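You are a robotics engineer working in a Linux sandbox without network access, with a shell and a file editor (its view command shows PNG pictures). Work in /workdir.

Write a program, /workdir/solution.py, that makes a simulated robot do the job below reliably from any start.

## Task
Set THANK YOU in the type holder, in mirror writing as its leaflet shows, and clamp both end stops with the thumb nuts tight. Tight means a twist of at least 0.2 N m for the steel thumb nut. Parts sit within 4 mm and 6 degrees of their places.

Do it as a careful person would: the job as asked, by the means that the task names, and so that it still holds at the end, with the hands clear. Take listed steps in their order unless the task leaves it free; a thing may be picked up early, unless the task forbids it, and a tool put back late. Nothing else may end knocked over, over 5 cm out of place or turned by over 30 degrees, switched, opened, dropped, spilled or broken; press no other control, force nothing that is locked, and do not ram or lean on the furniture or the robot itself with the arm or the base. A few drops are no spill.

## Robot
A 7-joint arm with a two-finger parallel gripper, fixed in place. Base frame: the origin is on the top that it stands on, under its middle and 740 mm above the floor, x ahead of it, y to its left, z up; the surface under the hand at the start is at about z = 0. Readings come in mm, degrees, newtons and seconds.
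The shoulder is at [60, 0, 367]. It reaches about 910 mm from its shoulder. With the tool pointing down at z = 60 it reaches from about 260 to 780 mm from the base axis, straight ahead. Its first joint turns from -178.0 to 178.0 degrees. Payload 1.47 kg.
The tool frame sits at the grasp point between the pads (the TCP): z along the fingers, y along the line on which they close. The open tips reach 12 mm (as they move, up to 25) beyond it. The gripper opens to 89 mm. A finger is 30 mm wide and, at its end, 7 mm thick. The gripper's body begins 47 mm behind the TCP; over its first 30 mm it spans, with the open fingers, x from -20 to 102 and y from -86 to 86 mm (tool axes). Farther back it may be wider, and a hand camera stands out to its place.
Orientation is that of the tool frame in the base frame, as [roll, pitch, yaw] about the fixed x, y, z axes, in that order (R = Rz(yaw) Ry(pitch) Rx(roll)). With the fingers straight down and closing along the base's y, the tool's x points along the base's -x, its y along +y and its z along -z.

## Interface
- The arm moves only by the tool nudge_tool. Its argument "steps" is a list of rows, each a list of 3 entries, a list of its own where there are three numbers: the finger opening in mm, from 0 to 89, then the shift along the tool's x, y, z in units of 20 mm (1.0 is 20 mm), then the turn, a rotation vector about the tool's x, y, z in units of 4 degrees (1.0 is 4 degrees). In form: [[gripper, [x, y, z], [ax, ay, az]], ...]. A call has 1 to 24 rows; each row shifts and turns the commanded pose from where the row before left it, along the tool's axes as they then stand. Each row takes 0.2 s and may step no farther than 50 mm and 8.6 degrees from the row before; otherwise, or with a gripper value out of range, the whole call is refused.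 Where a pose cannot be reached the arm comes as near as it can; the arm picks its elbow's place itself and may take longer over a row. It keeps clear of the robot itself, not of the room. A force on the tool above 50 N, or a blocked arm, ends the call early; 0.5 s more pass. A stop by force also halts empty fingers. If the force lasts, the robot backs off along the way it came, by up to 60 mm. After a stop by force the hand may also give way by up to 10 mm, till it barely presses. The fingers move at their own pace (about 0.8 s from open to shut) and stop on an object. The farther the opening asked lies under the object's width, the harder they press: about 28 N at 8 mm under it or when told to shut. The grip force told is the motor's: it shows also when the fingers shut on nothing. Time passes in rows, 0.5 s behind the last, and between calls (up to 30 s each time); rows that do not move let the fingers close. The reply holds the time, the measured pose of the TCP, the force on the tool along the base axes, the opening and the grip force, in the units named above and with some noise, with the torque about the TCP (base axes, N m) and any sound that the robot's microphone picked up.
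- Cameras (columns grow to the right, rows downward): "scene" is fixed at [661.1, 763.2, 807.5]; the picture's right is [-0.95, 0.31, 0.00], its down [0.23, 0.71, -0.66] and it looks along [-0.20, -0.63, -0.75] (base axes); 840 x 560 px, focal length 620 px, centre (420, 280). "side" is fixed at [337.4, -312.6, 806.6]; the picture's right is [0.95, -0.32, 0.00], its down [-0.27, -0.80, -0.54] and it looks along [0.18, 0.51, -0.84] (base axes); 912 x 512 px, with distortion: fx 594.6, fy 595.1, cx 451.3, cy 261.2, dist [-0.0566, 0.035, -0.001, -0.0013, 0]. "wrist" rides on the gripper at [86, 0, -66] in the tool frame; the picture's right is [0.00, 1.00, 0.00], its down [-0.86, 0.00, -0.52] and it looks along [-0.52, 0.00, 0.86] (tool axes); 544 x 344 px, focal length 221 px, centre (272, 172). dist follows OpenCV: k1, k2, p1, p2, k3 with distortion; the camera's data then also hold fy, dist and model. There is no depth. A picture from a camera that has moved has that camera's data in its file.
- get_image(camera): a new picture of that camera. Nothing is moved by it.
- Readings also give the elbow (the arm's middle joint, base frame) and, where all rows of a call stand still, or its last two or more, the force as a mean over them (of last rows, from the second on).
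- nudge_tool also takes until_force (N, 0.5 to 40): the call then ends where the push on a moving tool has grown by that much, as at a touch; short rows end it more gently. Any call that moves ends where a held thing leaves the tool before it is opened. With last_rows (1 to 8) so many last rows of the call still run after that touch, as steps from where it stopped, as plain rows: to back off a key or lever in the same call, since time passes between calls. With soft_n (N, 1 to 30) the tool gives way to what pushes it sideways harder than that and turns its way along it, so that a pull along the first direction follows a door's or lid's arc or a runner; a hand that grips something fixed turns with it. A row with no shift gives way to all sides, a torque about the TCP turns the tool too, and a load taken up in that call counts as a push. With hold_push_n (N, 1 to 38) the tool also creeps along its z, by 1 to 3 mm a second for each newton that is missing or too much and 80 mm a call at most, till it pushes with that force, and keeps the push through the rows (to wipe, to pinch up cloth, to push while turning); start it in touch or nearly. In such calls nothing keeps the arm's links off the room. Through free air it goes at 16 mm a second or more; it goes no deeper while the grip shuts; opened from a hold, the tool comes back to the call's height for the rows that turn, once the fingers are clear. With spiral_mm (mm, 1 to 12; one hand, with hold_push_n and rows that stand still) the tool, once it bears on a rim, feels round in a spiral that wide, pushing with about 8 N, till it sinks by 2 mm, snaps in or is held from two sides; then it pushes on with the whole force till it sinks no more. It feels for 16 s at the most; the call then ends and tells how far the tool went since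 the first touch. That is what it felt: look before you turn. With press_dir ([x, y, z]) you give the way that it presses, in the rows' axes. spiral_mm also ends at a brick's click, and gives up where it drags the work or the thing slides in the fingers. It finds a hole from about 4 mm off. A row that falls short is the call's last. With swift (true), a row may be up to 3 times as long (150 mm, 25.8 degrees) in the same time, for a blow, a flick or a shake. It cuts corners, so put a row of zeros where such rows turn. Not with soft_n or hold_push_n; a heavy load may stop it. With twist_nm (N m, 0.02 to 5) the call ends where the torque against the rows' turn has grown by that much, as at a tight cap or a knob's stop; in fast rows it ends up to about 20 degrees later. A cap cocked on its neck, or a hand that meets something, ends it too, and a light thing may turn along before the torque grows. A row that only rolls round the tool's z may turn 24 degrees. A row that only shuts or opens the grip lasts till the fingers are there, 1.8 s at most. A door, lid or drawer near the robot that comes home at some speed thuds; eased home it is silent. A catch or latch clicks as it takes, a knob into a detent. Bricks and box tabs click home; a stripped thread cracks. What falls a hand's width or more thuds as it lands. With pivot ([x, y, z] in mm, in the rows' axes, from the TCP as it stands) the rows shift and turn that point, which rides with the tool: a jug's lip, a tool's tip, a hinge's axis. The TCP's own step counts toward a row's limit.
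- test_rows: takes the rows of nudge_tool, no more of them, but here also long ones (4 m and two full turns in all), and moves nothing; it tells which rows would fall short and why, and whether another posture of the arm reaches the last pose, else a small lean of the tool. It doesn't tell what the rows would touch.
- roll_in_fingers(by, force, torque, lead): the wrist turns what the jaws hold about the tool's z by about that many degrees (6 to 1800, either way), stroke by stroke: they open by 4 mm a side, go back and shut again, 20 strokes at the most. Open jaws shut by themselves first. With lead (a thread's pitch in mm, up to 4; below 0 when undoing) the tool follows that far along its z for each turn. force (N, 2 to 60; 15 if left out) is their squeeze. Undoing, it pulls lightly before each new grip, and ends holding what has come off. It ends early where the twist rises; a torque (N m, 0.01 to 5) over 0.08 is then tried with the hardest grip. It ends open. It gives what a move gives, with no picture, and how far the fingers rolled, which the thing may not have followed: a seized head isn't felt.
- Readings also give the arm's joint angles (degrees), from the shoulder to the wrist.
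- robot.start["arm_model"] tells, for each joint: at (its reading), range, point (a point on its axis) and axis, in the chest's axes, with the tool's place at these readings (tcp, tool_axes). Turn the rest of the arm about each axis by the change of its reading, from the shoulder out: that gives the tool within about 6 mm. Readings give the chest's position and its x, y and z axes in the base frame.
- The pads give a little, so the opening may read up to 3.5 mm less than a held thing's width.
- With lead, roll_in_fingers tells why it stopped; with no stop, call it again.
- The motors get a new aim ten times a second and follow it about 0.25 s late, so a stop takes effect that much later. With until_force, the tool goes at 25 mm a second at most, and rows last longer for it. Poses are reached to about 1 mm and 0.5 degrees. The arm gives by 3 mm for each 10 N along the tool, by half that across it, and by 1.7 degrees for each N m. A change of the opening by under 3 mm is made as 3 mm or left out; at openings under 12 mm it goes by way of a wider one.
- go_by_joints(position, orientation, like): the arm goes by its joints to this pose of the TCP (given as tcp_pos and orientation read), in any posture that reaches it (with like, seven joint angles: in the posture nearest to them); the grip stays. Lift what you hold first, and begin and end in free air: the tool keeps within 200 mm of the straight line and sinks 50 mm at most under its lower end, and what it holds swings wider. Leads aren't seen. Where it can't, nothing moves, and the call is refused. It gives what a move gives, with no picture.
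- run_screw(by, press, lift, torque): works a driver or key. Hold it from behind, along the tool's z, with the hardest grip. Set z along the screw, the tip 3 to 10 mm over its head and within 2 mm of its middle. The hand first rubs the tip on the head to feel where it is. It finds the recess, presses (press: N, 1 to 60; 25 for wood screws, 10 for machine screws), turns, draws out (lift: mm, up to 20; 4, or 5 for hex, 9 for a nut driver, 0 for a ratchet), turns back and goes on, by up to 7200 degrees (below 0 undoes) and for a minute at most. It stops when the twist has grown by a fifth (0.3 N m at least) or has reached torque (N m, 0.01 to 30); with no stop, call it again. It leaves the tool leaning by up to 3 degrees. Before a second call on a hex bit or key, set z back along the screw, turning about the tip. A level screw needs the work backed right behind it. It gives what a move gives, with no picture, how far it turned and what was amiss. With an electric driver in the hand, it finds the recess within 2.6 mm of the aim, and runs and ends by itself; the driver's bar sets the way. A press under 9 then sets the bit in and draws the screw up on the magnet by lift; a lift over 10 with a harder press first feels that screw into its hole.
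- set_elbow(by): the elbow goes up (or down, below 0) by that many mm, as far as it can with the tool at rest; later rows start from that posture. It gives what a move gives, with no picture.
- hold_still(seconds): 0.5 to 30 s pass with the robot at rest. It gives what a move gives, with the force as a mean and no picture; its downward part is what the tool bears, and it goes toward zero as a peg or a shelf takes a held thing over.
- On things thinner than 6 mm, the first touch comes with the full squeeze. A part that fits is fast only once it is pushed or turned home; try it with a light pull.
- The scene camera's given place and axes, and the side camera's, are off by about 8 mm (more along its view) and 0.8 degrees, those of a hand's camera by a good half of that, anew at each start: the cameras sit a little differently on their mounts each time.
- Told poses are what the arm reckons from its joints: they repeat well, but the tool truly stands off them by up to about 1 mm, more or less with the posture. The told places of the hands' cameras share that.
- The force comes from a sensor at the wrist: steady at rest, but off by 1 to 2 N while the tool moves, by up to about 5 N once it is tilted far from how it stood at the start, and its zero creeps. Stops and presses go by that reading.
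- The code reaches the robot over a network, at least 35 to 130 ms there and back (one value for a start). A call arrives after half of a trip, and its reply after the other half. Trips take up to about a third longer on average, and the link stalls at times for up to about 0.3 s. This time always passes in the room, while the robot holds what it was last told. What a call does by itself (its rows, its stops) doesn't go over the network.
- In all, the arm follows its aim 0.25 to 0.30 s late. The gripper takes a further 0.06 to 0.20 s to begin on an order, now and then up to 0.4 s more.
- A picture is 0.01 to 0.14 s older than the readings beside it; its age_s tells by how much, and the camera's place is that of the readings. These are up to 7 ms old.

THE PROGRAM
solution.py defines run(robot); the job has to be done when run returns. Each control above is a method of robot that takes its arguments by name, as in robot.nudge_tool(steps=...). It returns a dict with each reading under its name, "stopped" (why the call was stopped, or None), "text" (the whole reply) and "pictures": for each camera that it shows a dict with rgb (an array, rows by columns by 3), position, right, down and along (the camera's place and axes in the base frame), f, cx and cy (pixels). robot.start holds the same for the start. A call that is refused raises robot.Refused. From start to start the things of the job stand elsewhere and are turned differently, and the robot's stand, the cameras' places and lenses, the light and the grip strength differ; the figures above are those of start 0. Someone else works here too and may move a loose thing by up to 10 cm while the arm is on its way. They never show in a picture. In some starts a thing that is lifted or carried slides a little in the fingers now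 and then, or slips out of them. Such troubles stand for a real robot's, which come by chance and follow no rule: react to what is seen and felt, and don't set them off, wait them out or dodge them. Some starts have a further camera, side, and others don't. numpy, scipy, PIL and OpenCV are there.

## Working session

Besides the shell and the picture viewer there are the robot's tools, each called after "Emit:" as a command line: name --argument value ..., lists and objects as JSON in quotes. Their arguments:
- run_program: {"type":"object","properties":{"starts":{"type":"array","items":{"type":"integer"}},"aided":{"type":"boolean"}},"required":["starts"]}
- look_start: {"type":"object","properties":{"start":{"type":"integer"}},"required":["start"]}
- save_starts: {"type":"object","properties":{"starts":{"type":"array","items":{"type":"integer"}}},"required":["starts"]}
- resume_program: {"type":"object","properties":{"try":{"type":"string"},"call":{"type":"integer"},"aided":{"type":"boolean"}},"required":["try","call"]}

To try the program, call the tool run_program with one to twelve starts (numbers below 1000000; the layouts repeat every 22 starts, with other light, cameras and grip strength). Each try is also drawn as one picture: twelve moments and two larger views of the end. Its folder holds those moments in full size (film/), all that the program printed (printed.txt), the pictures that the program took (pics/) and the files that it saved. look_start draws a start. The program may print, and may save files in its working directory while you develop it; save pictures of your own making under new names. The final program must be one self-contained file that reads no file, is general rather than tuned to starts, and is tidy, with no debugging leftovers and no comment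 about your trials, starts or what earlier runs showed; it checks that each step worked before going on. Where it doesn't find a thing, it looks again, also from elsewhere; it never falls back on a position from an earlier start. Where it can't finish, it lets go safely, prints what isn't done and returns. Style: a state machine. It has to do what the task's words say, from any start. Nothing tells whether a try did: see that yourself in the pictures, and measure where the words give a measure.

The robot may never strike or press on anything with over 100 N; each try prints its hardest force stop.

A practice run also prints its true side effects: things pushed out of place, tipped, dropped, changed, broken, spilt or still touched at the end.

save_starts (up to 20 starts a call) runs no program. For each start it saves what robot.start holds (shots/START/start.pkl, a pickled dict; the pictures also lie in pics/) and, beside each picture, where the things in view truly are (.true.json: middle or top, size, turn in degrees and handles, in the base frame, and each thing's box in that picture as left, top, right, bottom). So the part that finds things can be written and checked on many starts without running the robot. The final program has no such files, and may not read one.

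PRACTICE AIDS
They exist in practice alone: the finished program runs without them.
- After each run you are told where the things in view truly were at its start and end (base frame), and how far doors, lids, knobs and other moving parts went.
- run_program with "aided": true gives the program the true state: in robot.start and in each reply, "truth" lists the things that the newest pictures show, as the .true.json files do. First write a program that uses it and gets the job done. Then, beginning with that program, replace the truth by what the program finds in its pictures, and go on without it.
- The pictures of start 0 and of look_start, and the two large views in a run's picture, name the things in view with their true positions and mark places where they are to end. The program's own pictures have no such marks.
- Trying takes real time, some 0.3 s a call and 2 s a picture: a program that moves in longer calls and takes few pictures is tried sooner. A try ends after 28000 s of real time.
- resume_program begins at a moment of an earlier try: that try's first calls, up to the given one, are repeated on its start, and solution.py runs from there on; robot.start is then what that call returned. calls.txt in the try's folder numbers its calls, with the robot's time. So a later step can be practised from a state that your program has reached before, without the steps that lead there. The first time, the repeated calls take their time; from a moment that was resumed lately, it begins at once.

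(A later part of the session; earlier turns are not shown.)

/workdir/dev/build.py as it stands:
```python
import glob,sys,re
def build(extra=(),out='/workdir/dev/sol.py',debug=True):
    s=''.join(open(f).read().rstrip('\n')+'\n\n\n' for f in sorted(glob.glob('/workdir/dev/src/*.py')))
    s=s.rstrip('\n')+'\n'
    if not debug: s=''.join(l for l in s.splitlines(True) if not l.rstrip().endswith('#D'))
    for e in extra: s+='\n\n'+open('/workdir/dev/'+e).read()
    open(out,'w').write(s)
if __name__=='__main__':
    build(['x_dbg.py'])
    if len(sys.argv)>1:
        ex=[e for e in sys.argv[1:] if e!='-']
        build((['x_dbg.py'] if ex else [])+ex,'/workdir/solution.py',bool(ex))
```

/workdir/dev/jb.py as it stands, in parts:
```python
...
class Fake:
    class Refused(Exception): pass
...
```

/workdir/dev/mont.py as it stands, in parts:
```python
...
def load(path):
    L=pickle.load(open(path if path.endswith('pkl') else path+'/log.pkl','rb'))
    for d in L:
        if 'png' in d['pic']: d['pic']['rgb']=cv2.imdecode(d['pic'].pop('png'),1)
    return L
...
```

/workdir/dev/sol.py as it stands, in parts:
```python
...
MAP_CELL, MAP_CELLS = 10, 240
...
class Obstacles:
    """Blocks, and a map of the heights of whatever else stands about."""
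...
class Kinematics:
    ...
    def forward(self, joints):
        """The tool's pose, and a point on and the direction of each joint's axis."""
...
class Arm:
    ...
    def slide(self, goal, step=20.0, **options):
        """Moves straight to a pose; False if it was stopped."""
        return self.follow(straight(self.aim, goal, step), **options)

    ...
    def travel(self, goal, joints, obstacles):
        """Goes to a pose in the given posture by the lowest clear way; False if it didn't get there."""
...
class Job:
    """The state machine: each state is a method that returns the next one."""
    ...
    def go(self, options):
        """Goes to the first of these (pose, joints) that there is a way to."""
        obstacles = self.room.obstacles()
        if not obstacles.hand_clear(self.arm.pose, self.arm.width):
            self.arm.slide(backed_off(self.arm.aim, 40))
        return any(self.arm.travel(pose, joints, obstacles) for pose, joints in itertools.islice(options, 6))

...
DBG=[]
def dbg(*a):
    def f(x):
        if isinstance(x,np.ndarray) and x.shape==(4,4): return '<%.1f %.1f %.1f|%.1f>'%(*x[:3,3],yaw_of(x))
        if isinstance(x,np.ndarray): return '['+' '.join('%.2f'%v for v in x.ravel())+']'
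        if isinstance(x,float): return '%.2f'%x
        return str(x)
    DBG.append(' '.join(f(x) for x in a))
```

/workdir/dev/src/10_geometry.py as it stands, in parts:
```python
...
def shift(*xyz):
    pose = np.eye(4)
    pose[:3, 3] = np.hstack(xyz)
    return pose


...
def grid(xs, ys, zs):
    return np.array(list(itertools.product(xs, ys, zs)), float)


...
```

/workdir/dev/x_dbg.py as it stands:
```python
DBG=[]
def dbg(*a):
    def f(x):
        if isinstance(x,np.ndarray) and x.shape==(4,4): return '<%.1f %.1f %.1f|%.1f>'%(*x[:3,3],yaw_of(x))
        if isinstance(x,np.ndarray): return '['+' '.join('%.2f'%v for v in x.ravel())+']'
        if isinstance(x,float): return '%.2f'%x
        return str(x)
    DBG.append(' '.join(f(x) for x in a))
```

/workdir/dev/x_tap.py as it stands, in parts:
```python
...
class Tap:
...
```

```bash
cd /workdir/dev; cat > x_rows.py <<'E'
_choose=Job.choose
DONE=[]
def choose(self):
    if not DONE:
        DONE.append(1); arm=self.arm
        p=shift(329.7,187.1,78.8); p[:3,:3]=Rotation.from_euler('xyz',[-179.9,24.8,-157.1],degrees=True).as_matrix()
        j=np.array([70.3,23.3,-30.1,171.2,-4.3,-35.1,-154.3])
        dbg('! went',self.go([(p,j)]),arm.joints)
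        arm.slide(shift(19.8,9.2,0)@arm.aim)
        j=np.array([15,56,3,87,40,79,-149.]); p=arm.kinematics.forward(j)[0]
        dbg('! went',self.go([(p,j)]),arm.joints,arm.pose,p)
        DONE.append(2)
    if len(self.room.built)>=3: return None
    return _choose(self)
Job.choose=choose
_get=Tap.__getattr__
RNG=np.random.default_rng(1)
def _getattr(s,n):
    f=_get(s,n)
    if n!='go_by_joints': return f
    def g(**k):
        if len(DONE)>1 and RNG.random()<0.6: raise s.Refused('test')
        return f(**k)
    return g
Tap.__getattr__=_getattr
E
python3 build.py x_tap.py x_rows.py
```

```text
(no output)
```

Emit:
run_program --starts '[103]' --aided true

```text
start 103: the program ran to its end; ended at 188 s after 114 calls; force stops 0; side effects: none; picture: runs/051_start103/film.png
truly, at the start (base frame, mm): type holder middle [306.0, 88.0, 19.0], turned -60.0 degrees; letter t type middle [519.0, 109.0, 12.0], turned -89.0 degrees; letter h type middle [363.0, -241.0, 12.0], turned -145.0 degrees; letter a type middle [472.0, 208.0, 12.0], turned -116.0 degrees; letter n type middle [204.0, -155.0, 12.0], turned 149.0 degrees; letter k type middle [456.0, 75.0, 12.0], turned -123.0 degrees; brass space middle [101.0, -231.0, 10.0], turned 81.0 degrees; letter y type middle [492.0, 149.0, 12.0], turned -101.0 degrees; letter o type middle [161.0, -52.0, 12.0], turned -8.0 degrees; letter u type middle [734.0, 191.0, 12.0], turned -177.0 degrees; black end stop middle [343.0, 299.0, 8.0], turned -180.0 degrees; black end stop middle [254.0, -193.0, 8.0], turned 9.0 degrees; steel thumb nut middle [505.0, 41.0, 7.0], turned -90.0 degrees; steel thumb nut middle [521.0, -24.0, 7.0], turned -161.0 degrees; type leaflet middle [662.0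, -139.0, 133.0], turned -137.0 degrees; letter r type middle [177.0, -205.0, 12.0], turned -135.0 degrees
truly, at the end (base frame, mm): type holder middle [306.0, 88.0, 19.0], turned -60.0 degrees; letter t type middle [273.0, 148.0, 32.0], turned 119.0 degrees; letter h type middle [281.0, 134.0, 32.0], turned 119.0 degrees; letter a type middle [289.0, 118.0, 32.0], turned 119.0 degrees; letter n type middle [204.0, -155.0, 12.0], turned 149.0 degrees; letter k type middle [456.0, 75.0, 12.0], turned -123.0 degrees; brass space middle [101.0, -231.0, 10.0], turned 81.0 degrees; letter y type middle [492.0, 149.0, 12.0], turned -101.0 degrees; letter o type middle [161.0, -52.0, 12.0], turned -8.0 degrees; letter u type middle [734.0, 191.0, 12.0], turned -177.0 degrees; black end stop middle [343.0, 299.0, 8.0], turned -180.0 degrees; black end stop middle [254.0, -193.0, 8.0], turned 9.0 degrees; steel thumb nut middle [505.0, 41.0, 7.0], turned -90.0 degrees; steel thumb nut middle [521.0, -24.0, 7.0], turned -161.0 degrees; letter v type middle [170.0, -113.0, 12.0], turned -135.0 degrees; letter e type middle [590.0, 209.0, 12.0], turned -132.0 degrees
6.20 4.60 87.00 38.8; rows [14.00 56.00 5.00 87.00 39.00 78.; rows [14.00 22.00 0.00 128.00 -0.00 30; rows [37.00 -6.00 -5.00 172.00 -2.00 1; rows [-7.00 20.00 -26.00 144.00 26.00 ; rows [29.00 -10.00 -0.00 172.00 -0.00 ; rows [30.00 -7.00 -1.00 172.00 -0.00 1; rows [31.00 26.00 -4.00 129.00 4.00 25
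```

```bash
cd /workdir; sed -n '/^choose/,$p' runs/051_start103/dbg.txt | cut -c1-200 | head -70
```

```text
choose None <132.6 -228.6 105.7|-179.9>
! went True [70.90 22.90 -30.90 171.10 -4.60 -34.20 -153.90]
! went True [13.80 56.20 4.60 87.00 38.80 78.40 -148.50] <468.2 289.6 64.2|143.3> <468.6 288.9 65.0|143.1>
approach T <468.2 289.6 64.2|143.3>
! rows [14.00 56.00 5.00 87.00 39.00 78.00 -148.00] [14.00 49.00 5.00 90.00 39.00 81.00 -146.00] 7
! rows [14.00 22.00 0.00 128.00 -0.00 30.00 -77.00] [14.00 26.00 0.00 128.00 0.00 26.00 -77.00] 5
  pic 19 call 52
  measured 0.30 <0.2 -0.2 0.0|0.2> True 37.00 0
take T <518.2 117.9 85.8|91.3>
  pic 20 call 56
  gripped -0.10 0.30 [-0.38 0.17 0.00]
carry T <517.5 118.0 79.9|91.3>
  pic 21 call 59
  slide 0 0.90
  holder <-0.0 -0.1 0.0|0.0>
insert_type T <277.3 140.3 92.4|-60.6>
  stopped nudge_tool stopped in row 14: the force on the tool changed by as much as [279.2, 136.5, 54.7] [0.0, 0.2, 0.3]
  down [-3.67 -0.14 -0.30] [0.00 0.20 0.30]
  slid [0.39 0.33 0.60] [-0.30 0.30 -1.00]
check T <277.0 139.9 105.5|-60.5>
  pic 22 call 66
choose T <277.0 139.9 105.5|-60.5>
approach H <277.0 139.9 105.5|-60.5>
! rows [37.00 -6.00 -5.00 172.00 -2.00 15.00 95.00] [-37.00 16.00 0.00 145.00 0.00 18.00 108.00] 64
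  pic 23 call 73
  measured 0.30 <0.2 -0.0 0.0|0.1> True 37.00 0
take H <371.8 -236.0 85.9|-144.6>
  pic 24 call 77
  gripped -0.10 0.34 [1.09 0.05 0.00]
carry H <371.1 -235.9 81.3|-144.6>
! rows [-7.00 20.00 -26.00 144.00 26.00 20.00 88.00] [-7.00 12.00 -28.00 145.00 14.00 25.00 97.00] 11
! rows [29.00 -10.00 -0.00 172.00 -0.00 18.00 -90.00] [29.00 -3.00 0.00 171.00 0.00 11.00 -91.00] 6
  pic 25 call 84
  slide 0 0.94
  holder <0.3 -0.1 0.0|0.1>
insert_type H <286.1 125.0 94.4|119.3>
  stopped nudge_tool stopped in row 15: the force on the tool changed by as much as [287.8, 121.6, 56.7] [-0.6, 0.2, 0.5]
  down [-4.25 -0.49 0.20] [-0.60 0.20 0.50]
  slid [-0.09 -0.67 0.70] [-0.30 0.20 -0.50]
check H <284.9 124.8 107.1|119.7>
  pic 26 call 91
choose H <284.9 124.8 107.1|119.7>
approach A <284.9 124.8 107.1|119.7>
! rows [30.00 -7.00 -1.00 172.00 -0.00 15.00 -90.00] [27.00 26.00 0.00 129.00 0.00 26.00 -37.00] 44
  pic 27 call 97
  measured 0.31 <0.3 0.0 0.0|0.6> True 37.00 0
take A <475.8 214.4 86.0|63.5>
  pic 28 call 101
  gripped -0.10 0.30 [-0.32 0.02 0.00]
carry A <475.5 214.0 80.8|64.1>
! rows [31.00 26.00 -4.00 129.00 4.00 25.00 -40.00] [26.00 -2.00 0.00 171.00 0.00 11.00 86.00] 59
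  pic 29 call 107
  slide 0 0.95
  holder <0.0 0.2 0.0|-0.1>
insert_type A <293.0 112.4 93.9|-60.7>
  stopped nudge_tool stopped in row 14: the force on the tool changed by as much as [295.1, 108.6, 56.0] [0.0, 0.3, 0.4]
  down [-3.77 -0.56 -0.01] [0.00 0.30 0.40]
  slid [0.57 -0.23 0.53] [0.10 0.30 -0.40]
check A <293.3 112.3 107.1|-60.4>
  pic 30 call 114
choose A <293.3 112.3 107.1|-60.4>
END clock 187.80 calls 114 pics 31 cpu 11.71
```

```bash
cd /workdir/dev; python3 - <<'E'
import pickle
s=pickle.load(open('/workdir/runs/049_start103/end.pkl','rb'))['start']
open('x_res.py','w').write('''
START=%r
def run(robot):
    tap=Tap(robot); tap.start=dict(START,**{k:v for k,v in robot.start.items() if k not in ('arm_model','chest position')}); job=tap.job=Job(tap); arm=job.arm
    arm.opening=0; arm.load=grid((-10,10),(-10,10),(5,37))
    ob=Obstacles([],np.zeros((MAP_CELLS,MAP_CELLS)))
    j=np.array([15,56,3,87,40,79,-149.]); p=arm.kinematics.forward(j)[0]
    dbg(arm.joints,arm.pose,arm.width)
    dbg('went',arm.travel(p,j,ob),arm.joints,arm.pose,p,arm.width)
    print('\\n'.join(DBG))
''' % {k:s[k] for k in ('arm_model','chest position')})
E
python3 build.py x_tap.py x_res.py
```

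```text
(no output)
```

Emit:
resume_program --try "049_start103" --call 69 --aided true

```text
start 103: the program ran to its end; ended at 123 s after 8 calls; force stops 0; side effects: ty t is still touched; picture: runs/052_start103/film.png
truly, at the start (base frame, mm): type holder middle [306.0, 88.0, 19.0], turned -60.0 degrees; letter t type middle [519.0, 109.0, 12.0], turned -89.0 degrees; letter h type middle [363.0, -241.0, 12.0], turned -145.0 degrees; letter a type middle [472.0, 208.0, 12.0], turned -116.0 degrees; letter n type middle [204.0, -155.0, 12.0], turned 149.0 degrees; letter k type middle [456.0, 75.0, 12.0], turned -123.0 degrees; brass space middle [101.0, -231.0, 10.0], turned 81.0 degrees; letter y type middle [492.0, 149.0, 12.0], turned -101.0 degrees; letter o type middle [161.0, -52.0, 12.0], turned -8.0 degrees; letter u type middle [734.0, 191.0, 12.0], turned -177.0 degrees; black end stop middle [343.0, 299.0, 8.0], turned -180.0 degrees; black end stop middle [254.0, -193.0, 8.0], turned 9.0 degrees; steel thumb nut middle [505.0, 41.0, 7.0], turned -90.0 degrees; steel thumb nut middle [521.0, -24.0, 7.0], turned -161.0 degrees; type leaflet middle [662.0, -139.0, 133.0], turned -137.0 degrees; letter r type middle [177.0, -205.0, 12.0], turned -135.0 degrees
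truly, at the end (base frame, mm): type holder middle [306.0, 88.0, 19.0], turned -60.0 degrees; letter t type middle [450.0, 302.0, 49.0], turned -37.0 degrees; letter h type middle [363.0, -241.0, 12.0], turned -145.0 degrees; letter a type middle [472.0, 208.0, 12.0], turned -116.0 degrees; letter n type middle [204.0, -155.0, 12.0], turned 149.0 degrees; letter k type middle [456.0, 75.0, 12.0], turned -123.0 degrees; brass space middle [101.0, -231.0, 10.0], turned 81.0 degrees; letter y type middle [492.0, 149.0, 12.0], turned -101.0 degrees; letter o type middle [161.0, -52.0, 12.0], turned -8.0 degrees; letter u type middle [734.0, 191.0, 12.0], turned -177.0 degrees; black end stop middle [343.0, 299.0, 8.0], turned -180.0 degrees; black end stop middle [254.0, -193.0, 8.0], turned 9.0 degrees; steel thumb nut middle [505.0, 41.0, 7.0], turned -90.0 degrees; steel thumb nut middle [521.0, -24.0, 7.0], turned -161.0 degrees; letter e type middle [590.0, 209.0, 12.0], turned -132.0 degrees
[68.80 24.30 -30.50 167.70 -6.30 -33.00 -153.20] <349.1 196.1 78.1|-157.6> 21.10
  REFUSED go_by_joints it found no way there; nothing moved
! rows [69.00 24.00 -30.00 168.00 -6.00 -33.00 -153.00] [43.00 -6.00 -12.00 153.00 -31.00 9.00 -141.00] 57
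went True [12.30 56.40 6.50 87.00 37.40 77.80 -147.70] <468.2 289.4 64.5|143.3> <468.6 288.9 65.0|143.1> 21.10
```

```bash
cd /workdir/dev; python3 build.py -; cat build.py; cat src/20_parts.py src/40_view.py src/45_holder.py
```

```text
import glob,sys,re
def build(extra=(),out='/workdir/dev/sol.py',debug=True):
    s=''.join(open(f).read().rstrip('\n')+'\n\n\n' for f in sorted(glob.glob('/workdir/dev/src/*.py')))
    s=s.rstrip('\n')+'\n'
    if not debug: s=''.join(l for l in s.splitlines(True) if not l.rstrip().endswith('#D'))
    for e in extra: s+='\n\n'+open('/workdir/dev/'+e).read()
    open(out,'w').write(s)
if __name__=='__main__':
    build(['x_dbg.py'])
    if len(sys.argv)>1:
        ex=[e for e in sys.argv[1:] if e!='-']
        build((['x_dbg.py'] if ex else [])+ex,'/workdir/solution.py',bool(ex))
# ---------------------------------------------------------------- the things of the job

# A part's frame lies in its middle: x along the channel, y towards the top of the letter, z up.
LETTER_WIDTHS = dict(T=16, H=16, A=18, N=16, K=18, Y=17, O=18, U=16, E=16, R=17, V=18)
TYPE_HEIGHT = 23
SIZES = {name: (width, 21, TYPE_HEIGHT) for name, width in LETTER_WIDTHS.items()}
SIZES.update(space=(14, 21, 19), stop=(52, 21, 15), nut=(26, 26, 13))
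PARTS, BRASS = tuple(SIZES), (*LETTER_WIDTHS, "space")
EITHER_WAY_UP = ("space", "stop")
STOP_HOLE, HOLE_RADIUS, RELIEF = 12, 3.6, 1.5
COLLAR_RADIUS, COLLAR_HEIGHT = 7, 3  # under the nut's knurled disc

# Outlines of the raised letters as seen on the types, in tenths of a mm. E, R and V are not used.
GLYPHS = dict(
    T="-70,82 70,82 70,52 18,52 18,-82 -18,-82 -18,52 -70,52",
    H="-71,82 -34,82 -34,19 34,19 34,82 71,82 71,-82 34,-82 34,-13 -34,-13 -34,-82 -71,-82",
    A="-80,-82 -21,82 21,82 80,-82 43,-82 30,-42 -30,-42 -43,-82 | -21,-12 0,52 21,-12",
    N="-71,-82 -71,82 -36,82 -36,-42 28,82 71,82 71,-82 36,-82 36,40 -27,-82",
    K="76,82 39,82 39,12 -30,82 -70,82 -5,12 -78,-82 -36,-82 22,-10 39,-24 39,-82 76,-82",
    Y="-76,82 -38,82 0,16 38,82 76,82 19,-14 19,-82 -19,-82 -19,-14",
    O="0,83 30,78 55,64 74,38 81,0 74,-38 55,-64 30,-78 0,-83 -30,-78 -55,-64 -74,-38 -81,0 -74,38 -55,64 -30,78"
      " | 0,54 24,48 39,30 45,0 39,-30 24,-48 0,-54 -24,-48 -39,-30 -45,0 -39,30 -24,48",
    U="-71,82 -35,82 -35,-26 -25,-46 0,-54 25,-46 35,-26 35,82 71,82 71,-28 61,-57 38,-76 0,-83 -38,-76 -61,-57"
      " -71,-28",
    E="-68,-82 -68,-52 31,-52 31,-14 -56,-14 -56,16 31,16 31,52 -63,52 -63,82 68,82 68,-82",
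    R="75,82 -25,82 -54,70 -68,42 -66,15 -54,-2 -35,-13 -77,-82 -37,-82 0,-19 38,-19 38,-82 75,-82"
      " | 38,54 38,8 -14,9 -31,22 -31,40 -16,53",
    V="-79,82 -42,82 0,-49 42,82 79,82 18,-82 -18,-82")

# The holder's frame lies on the table under its middle, with x along the channel.
HOLDER_SIZE, HOLDER_BEVEL = (265, 68, 12), 0.45
CHANNEL_FLOOR, STUD_X = 20, 114.7
SIZES.update(lid=(200, 130, 25), lettering=(170, 36, 25))  # the stamped proof that lies beside the leaflet
SIZES.update(base=HOLDER_SIZE, floor=(150.6, 22, 8), wall=(150.6, 5.8, 15), rail=(265, 4, 4), stud=(6, 6, 25))
HOLDER_PIECES = [("base", shift(0, 0, 6)), ("floor", shift(0, 0, 16))] + [
    (name, turn(Z, end) @ shift(middle)) for end in (0, 180)
    for name, middle in (("wall", (0, 13.9, 19.5)), ("rail", (0, 13, 14)), ("stud", (STUD_X, 0, 24.5)))]


def jobs():
    """(part, its place in the holder's frame), in the leaflet's order. The line runs right to left."""
    line = ["T", "H", "A", "N", "K", "space", "Y", "O", "U"]
    play = 0.2
    edge = (sum(SIZES[name][0] + play for name in line) - play) / 2
    for name in line:
        width, _, height = SIZES[name]
        yield name, shift(edge - width / 2, 0, CHANNEL_FLOOR + height / 2)
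        edge -= width + play
    for end in (0, 180):
        yield "stop", turn(Z, end) @ shift(STUD_X - STOP_HOLE, 0, HOLDER_SIZE[2] + SIZES["stop"][2] / 2)
    for end in (0, 180):
        yield "nut", turn(Z, end) @ shift(STUD_X, 0, HOLDER_SIZE[2] + SIZES["stop"][2] + SIZES["nut"][2] / 2)


@functools.lru_cache(maxsize=None)
def body(name, count=2):
    """Points throughout a part, so many along each side."""
    points = grid(*[np.linspace(-side / 2, side / 2, count) for side in SIZES[name]])
    if name == "nut":
        rim = [apply(turn(Z, angle), points[:count] * (1, 0, 1)) for angle in range(0, 360, 30)]
        points = np.vstack([points * (0.6, 0.6, 1), *rim])
    return points


def uprightness(name, pose):
    return abs(pose[2, 2]) if name in EITHER_WAY_UP else pose[2, 2]


def turns_to_right(name, pose):
    """How many quarter turns it takes to stand a part upright."""
    return round(np.degrees(np.arccos(np.clip(uprightness(name, pose), -1, 1))) / 90)


class Thing:
    """A loose thing; its name is None until it has been seen from close by."""

    def __init__(self, name, pose):
        self.name, self.pose = name, pose
        self.looks = 0

    def standing(self):
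        """True if it stands on the table the right way up."""
        return uprightness(self.name, self.pose) > 0.999 and abs(self.pose[2, 3] - SIZES[self.name][2] / 2) < 1


# ---------------------------------------------------------------- pictures

TABLE_COLOUR = np.array([115.0, 140.0, 122.0])


def balanced(rgb):
    """The picture with its colours scaled so that the green table always looks the same."""
    rgb = rgb.astype(np.float32)
    pixels = cv2.blur(rgb, (5, 5))[::3, ::3].reshape(-1, 3)
    red, green, blue = pixels.T
    table = pixels[(red < 0.91 * green) & (blue < green) & (blue > 0.7 * green) & (green > 50)]
    if len(table) < 100:
        return rgb
    colour = np.median(table / table[:, 1:2], axis=0) * np.median(table[:, 1])
    return rgb * (TABLE_COLOUR / colour).astype(np.float32)


class View:
    """A picture, its camera, and what kind of surface each pixel shows."""

    def __init__(self, picture, mount=np.zeros(6), hand=None, opening=None):
        self.hand, self.opening = hand, opening
        left, _, right = np.linalg.svd(np.array([picture["right"], picture["down"], picture["along"]]).T)
        self.told = shift(picture["position"])
        self.told[:3, :3] = left @ right
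        self.focal, self.middle = picture["f"], np.array([picture["cx"], picture["cy"]]) - 0.5
        self.remount(mount)
        self.rgb = balanced(picture["rgb"])
        red, green, blue = cv2.GaussianBlur(self.rgb, (0, 0), 1.0).transpose(2, 0, 1)
        self.brass = (blue < 0.68 * red - 4) & (red > 0.85 * green)
        darkest = np.clip(0.7 * cv2.medianBlur(green.clip(0, 255).astype(np.uint8), 61), 26, 48)
        self.table = (red < 0.9 * green) & (blue < 0.97 * green) & (blue > 0.7 * green) & (green > darkest)
        self.black = (green < 62) & ~self.brass & ~self.table
        self.dark = (green < 90) & ~self.brass & ~self.table
        self.grey = ~(self.brass | self.table | self.black) & (red > 0.93 * green)
        self.usable = np.ones(red.shape, bool)

    def remount(self, mount):
        """Corrects the told camera pose by a shift and a rotation vector in its own axes."""
        correction = shift(mount[:3])
        correction[:3, :3] = Rotation.from_rotvec(mount[3:], degrees=True).as_matrix()
        self.pose = self.told @ correction
        self.place = self.pose[:3, 3]

    def project(self, points):
        local = (np.asarray(points, float) - self.place) @ self.pose[:3, :3]
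        return local[..., :2] / np.maximum(local[..., 2:], 1) * self.focal + self.middle

    def point_at(self, pixel, height):
        ray = self.pose[:3, :3] @ np.r_[(np.asarray(pixel) - self.middle) / self.focal, 1]
        return self.place + ray * (height - self.place[2]) / min(ray[2], -0.01)

    def sample(self, layer, points):
        """A layer's values at world points; 0 outside the picture and behind the hand."""
        column, row = np.moveaxis(np.rint(self.project(points)).astype(int), -1, 0)
        inside = (column >= 0) & (column < layer.shape[1]) & (row >= 0) & (row < layer.shape[0])
        row, column = row * inside, column * inside
        return layer[row, column] * (inside & self.usable[row, column])

    def mask(self, points, grow=0):
        """The pixels within the outline of a convex cloud of points."""
        image = np.zeros(self.usable.shape, np.uint8)
        ahead = points[(points - self.place) @ self.pose[:3, 2] > 1]
        if len(ahead):
            hull = cv2.convexHull(np.rint(self.project(ahead)).clip(-9000, 9000).astype(np.int32))
            cv2.fillConvexPoly(image, hull, 1)
            if grow:
                cv2.polylines(image, [hull], True, int(grow > 0), 2 * abs(grow))
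        return image > 0

    def covered(self, solids, grow):
        """The pixels that show any of these (name, pose)."""
        pixels = np.zeros_like(self.usable)
        for name, pose in solids:
            pixels |= self.mask(apply(pose, body(name, 3 if name in PARTS else 6)), grow)
        return pixels


def best_poses(score, guesses, count, steps):
    """Refines the best few (x, y, yaw) guesses; gives the best pose and its score."""
    scores = np.concatenate([score(chunk) for chunk in np.array_split(guesses, len(guesses) // 4000 + 1)])
    found = guesses[np.argsort(-scores)[:count]]
    around = grid(*[(0, -1, 1)] * 3)
    for scale in (1, 1, 0.5, 0.5, 0.5, 0.25, 0.25, 0.25, 0.12, 0.12):
        tries = found[:, None] + around * steps * scale
        scores = score(tries.reshape(-1, 3)).reshape(len(found), -1)
        found = tries[np.arange(len(found)), scores.argmax(1)]
    return flat(*found[scores.max(1).argmax()]), scores.max()


def placed(guesses, points):
    """Model points in the world, for each (x, y, yaw) guess."""
    x, y, yaw = guesses.T[:, :, None]
    cos, sin = np.cos(np.radians(yaw)), np.sin(np.radians(yaw))
    a, b, c = points.T
    return np.stack(np.broadcast_arrays(x + cos * a - sin * b, y + sin * a + cos * b, c), -1)


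def shape_score(views, kind, inside, outside):
    """Scores guesses of a thing: `inside` points on this kind of surface and `outside` points on bare table."""
    def score(guesses):
        inner, outer = placed(guesses, inside), placed(guesses, outside)
        filled = sum(v.sample(getattr(v, kind), inner).mean(1) - v.sample(v.table, inner).mean(1) for v in views)
        bare = sum(v.sample(v.table, outer).mean(1) for v in views)
        seen = sum(v.sample(v.usable, outer).mean(1) for v in views)
        return np.maximum(filled, 0) * bare ** 2 / np.maximum(seen, 1) ** 3
    return score


# The leaflet's frame lies in the middle of its lower edge, with x towards its back.
LEAFLET_SIZE = (297, 420)
LEAFLET_FACE = turn(Y, -63)


def find_leaflet(views, near=None):
    length, width = LEAFLET_SIZE
    sides = np.array([-1, 1]) * width / 2
    inside = apply(LEAFLET_FACE, grid((6, 20, 70, 150, length - 15), np.linspace(*sides * 0.96, 7), (0,)))
    outside = np.vstack([grid((-6, -20, -45), np.linspace(*sides * 1.15, 9), (0,)),
                         grid((3, 12), np.r_[sides * 1.08, sides * 1.2], (0,))])
    if near is None:
        guesses = grid(np.arange(-300, 900, 25), np.arange(-800, 800, 25), np.arange(-180, 180, 8))
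        away = guesses[:, :2] - SHOULDER
        facing = abs(wrap(guesses[:, 2] - np.degrees(np.arctan2(away[:, 1], away[:, 0])))) < 80
        guesses = guesses[facing & (norm(away, axis=1) > 280) & (norm(away, axis=1) < 850)]
    else:
        guesses = np.r_[near[:2, 3], yaw_of(near)] + grid((-20, 0, 20), (-20, 0, 20), (-3, 0, 3))
    return best_poses(shape_score(views, "grey", inside, outside), guesses, 30, (12, 12, 4))


def find_lid(views, near=None):
    """The pose of the black proof lid; None if the pictures don't show it."""
    length, width, height = SIZES["lid"]

    def rim(outs, levels):
        along = np.linspace(-0.95, 0.95, 9)
        unit = np.vstack([grid(along, (-1, 1), levels), grid((-1, 1), along, levels)])
        return np.vstack([unit * (length / 2 + out, width / 2 + out, 1) for out in outs])

    if near is None:
        spots = grid(np.arange(-300, 900, 15), np.arange(-800, 800, 15), (height,))
        dark = sum(view.sample(view.dark, spots) * 1.0 - view.sample(view.table, spots) for view in views) > 0
        spots = spots[dark & (norm(spots[:, :2] - SHOULDER, axis=1) > 380)]
        guesses = np.vstack([spots * (1, 1, 0) + yaw * Z for yaw in range(0, 180, 10)] + [np.zeros(3)])
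        near, score = best_poses(shape_score(views, "dark", rim((-10,), (height,)), rim((30,), (0,))), guesses, 12, (8, 8, 4))
        dbg('  lid', near, score)  #D
        if score < 0.3:
            return None
    score = shape_score(views, "dark", rim((-0.5, -1.5, -3, -6), (0, height)), rim((0.5, 1.5, 3, 6), (0, height)))
    guesses = np.r_[near[:2, 3], yaw_of(near)] + grid((-8, 0, 8), (-8, 0, 8), (-4, 0, 4))
    return lifted(best_poses(score, guesses, 4, (3, 3, 1.5))[0], height / 2)


def find_holder(views, leaflet=None, near=None, reach=16):
    """The holder's pose to a few mm, and how well it matches (1 at best)."""
    length, width, top = HOLDER_SIZE
    inside = grid(np.linspace(-1, 1, 9) * (length / 2 - 6), np.array([-1, 0, 1]) * (width / 2 - 6), (top,))
    outside = np.vstack([grid(np.linspace(-1, 1, 7) * length / 2, (-width / 2 - 12, width / 2 + 12), (6,)),
                         grid((-length / 2 - 12, length / 2 + 12), np.linspace(-1, 1, 5) * width / 2, (6,))])
    if near is None:
        spots = grid(np.arange(-200, 850, 12), np.arange(-750, 750, 12), (top,))
        spots = spots[sum(view.sample(view.grey, spots) for view in views) > 0]
        back, aside, _ = apply(inverse(leaflet), spots).T
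        spots = spots[(norm(spots[:, :2] - SHOULDER, axis=1) < 750) & (back < np.where(abs(aside) < 280, -10, 170))]
        guesses = np.vstack([spots * (1, 1, 0) + yaw * Z for yaw in range(0, 180, 9)])
    else:
        steps = np.arange(-reach, reach + 1, 8)
        guesses = np.r_[near[:2, 3], yaw_of(near)] + grid(steps, steps, steps[::2] / 3)
    return best_poses(shape_score(views, "grey", inside, outside), guesses, 12, (6, 6, 3))


def find_rim(view, pose, points, tangents, reach, layer, inner, plain):
    """Those points of a thing near which `layer` falls off `inner` pixels among `plain` ones; its pixels and normals."""
    pixels = view.project(apply(pose, points))
    tangents = view.project(apply(pose, points + tangents)) - pixels
    tangents /= norm(tangents, axis=1, keepdims=True) + 1e-9
    normals = tangents[:, ::-1] * (-1, 1)
    blur = 0.8 + reach / 6
    offsets = np.arange(-reach - 2 * blur, reach + 2 * blur, 0.5)
    taps = (pixels[:, None, None] + normals[:, None, None] * offsets[:, None, None]
            + tangents[:, None, None] * np.arange(-2, 3)[:, None]).astype(np.float32)

    def profile(image):
        maps = taps.reshape(len(points), -1, 2)
        return cv2.remap(image.astype(np.float32), maps, None, cv2.INTER_LINEAR).reshape(taps.shape[:3]).mean(2)

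    fall = -gaussian_filter1d(profile(layer), 2 * blur, axis=1, order=1, mode="nearest") * 5 * blur
    peak = np.where(abs(offsets) <= reach, fall, -np.inf).argmax(1)
    before, at, after = (fall[np.arange(len(points)), peak + i] for i in (-1, 0, 1))
    found = offsets[peak] + 0.25 * (before - after) / np.minimum(before - 2 * at + after, -1e-6)
    good = (at > 5) & (at >= before) & (at >= after) & (profile(plain).min(1) > 0.99) & (profile(inner)[:, 0] > 0.5)
    return points[good], (pixels + normals * found[:, None])[good], normals[good]


def holder_rim(view, holder, reach):
    """The rim of the holder's base."""
    length, width, top = HOLDER_SIZE
    beside_rails = np.r_[np.linspace(-31, -21, 6), np.linspace(21, 31, 6)]
    lengthwise = np.linspace(-1, 1, 53) * (length / 2 - 4)
    points, tangents = [], []
    for yaw, out, along in zip((0, 90, 180, 270), (length, width) * 2, (beside_rails, lengthwise) * 2):
        points.append(apply(turn(Z, yaw), grid((out / 2 - HOLDER_BEVEL,), along, (top,))))
        tangents.append(np.tile(apply(turn(Z, yaw), Y), (len(along), 1)))
    paleness = view.rgb[..., 0] - view.rgb[..., 1] * TABLE_COLOUR[0] / TABLE_COLOUR[1]
    return find_rim(view, holder, np.vstack(points), np.vstack(tangents), reach,
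                    paleness, view.grey, view.usable & ~view.brass)


def finger_rim(view, reach):
    """The tips and the backs of the fingers, on the side that faces the camera."""
    tip, pad = finger_reach(view.opening), view.opening / 2
    points = [(13.8, side * (pad + out), tip - back) for side in (-1, 1)
              for out, back in ((4, 0), (5.2, 0), (7.8, 5), (7.8, 13))]
    tangents = [tangent for side in (-1, 1) for tangent in (-Y, -Y, side * Z, side * Z)]
    return find_rim(view, view.hand, np.array(points), np.array(tangents), reach,
                    -view.rgb[..., 1], view.black, ~view.brass)


def rim_errors(view, pose, rim):
    points, pixels, normals = rim
    return ((view.project(apply(pose, points)) - pixels) * normals).sum(1)


def fit_holder(views, holder, reaches=(8, 3)):
    """Refines the holder's pose along what the pictures show of it; None if it isn't there."""
    def errors(values):
        pose = holder @ flat(*values[:3])
        return np.concatenate([rim_errors(view, pose, rim) + values[3] for view, rim in rims.items()]
                              + [values * (0.1, 0.1, 0.1, 2)])

    values = np.zeros(4)
    for reach in reaches:
        rims = {view: holder_rim(view, holder @ flat(*values[:3]), reach) for view in views}
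        if any(sum((side * points[:, 1] > 0).sum() for points, _, _ in rims.values()) < 8 for side in (1, -1)):
            return None
        values = least_squares(errors, values, loss="soft_l1", f_scale=0.4).x
    return holder @ flat(*values[:3]) if np.median(abs(errors(values))) < 0.8 and abs(values[3]) < 2 else None


def calibrate(views, overviews, holder):
    """The wrist camera's true mount and the holder's pose, from it and the fingers; also the error in pixels."""
    rims, fingers = {view: holder_rim(view, find_holder([view], near=holder)[0], 16) for view in views}, {}

    def errors(values):
        for view in views + overviews:
            view.remount(values[:6])
        pose = holder @ flat(*values[6:9])
        return np.concatenate([rim_errors(view, pose, rim) + values[9] for view, rim in rims.items()]
                              + [2 * rim_errors(view, view.hand, rim) for view, rim in fingers.items()]
                              + [values * (0.02, 0.02, 0.02, 0.3, 0.3, 0.3, 0, 0, 0, 1)])

    values = np.zeros(10)
    for reach, more in ((8, []), (5, []), (5, overviews), (3, overviews), (3, overviews), (3, overviews)):
        values = least_squares(errors, values, loss="soft_l1", f_scale=0.4).x
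        errors(values)
        rims = {view: holder_rim(view, holder @ flat(*values[6:9]), reach) for view in views + more}
        fingers = {view: finger_rim(view, reach + 2) for view in more and views + more}
    values = least_squares(errors, values, loss="soft_l1", f_scale=0.4).x
    fewest = min(len(rims[view][0]) for view in views)
    error = np.percentile(abs(errors(values)), 75) if fewest > 25 else np.inf
    return values[:6], holder @ flat(*values[6:9]), error
```

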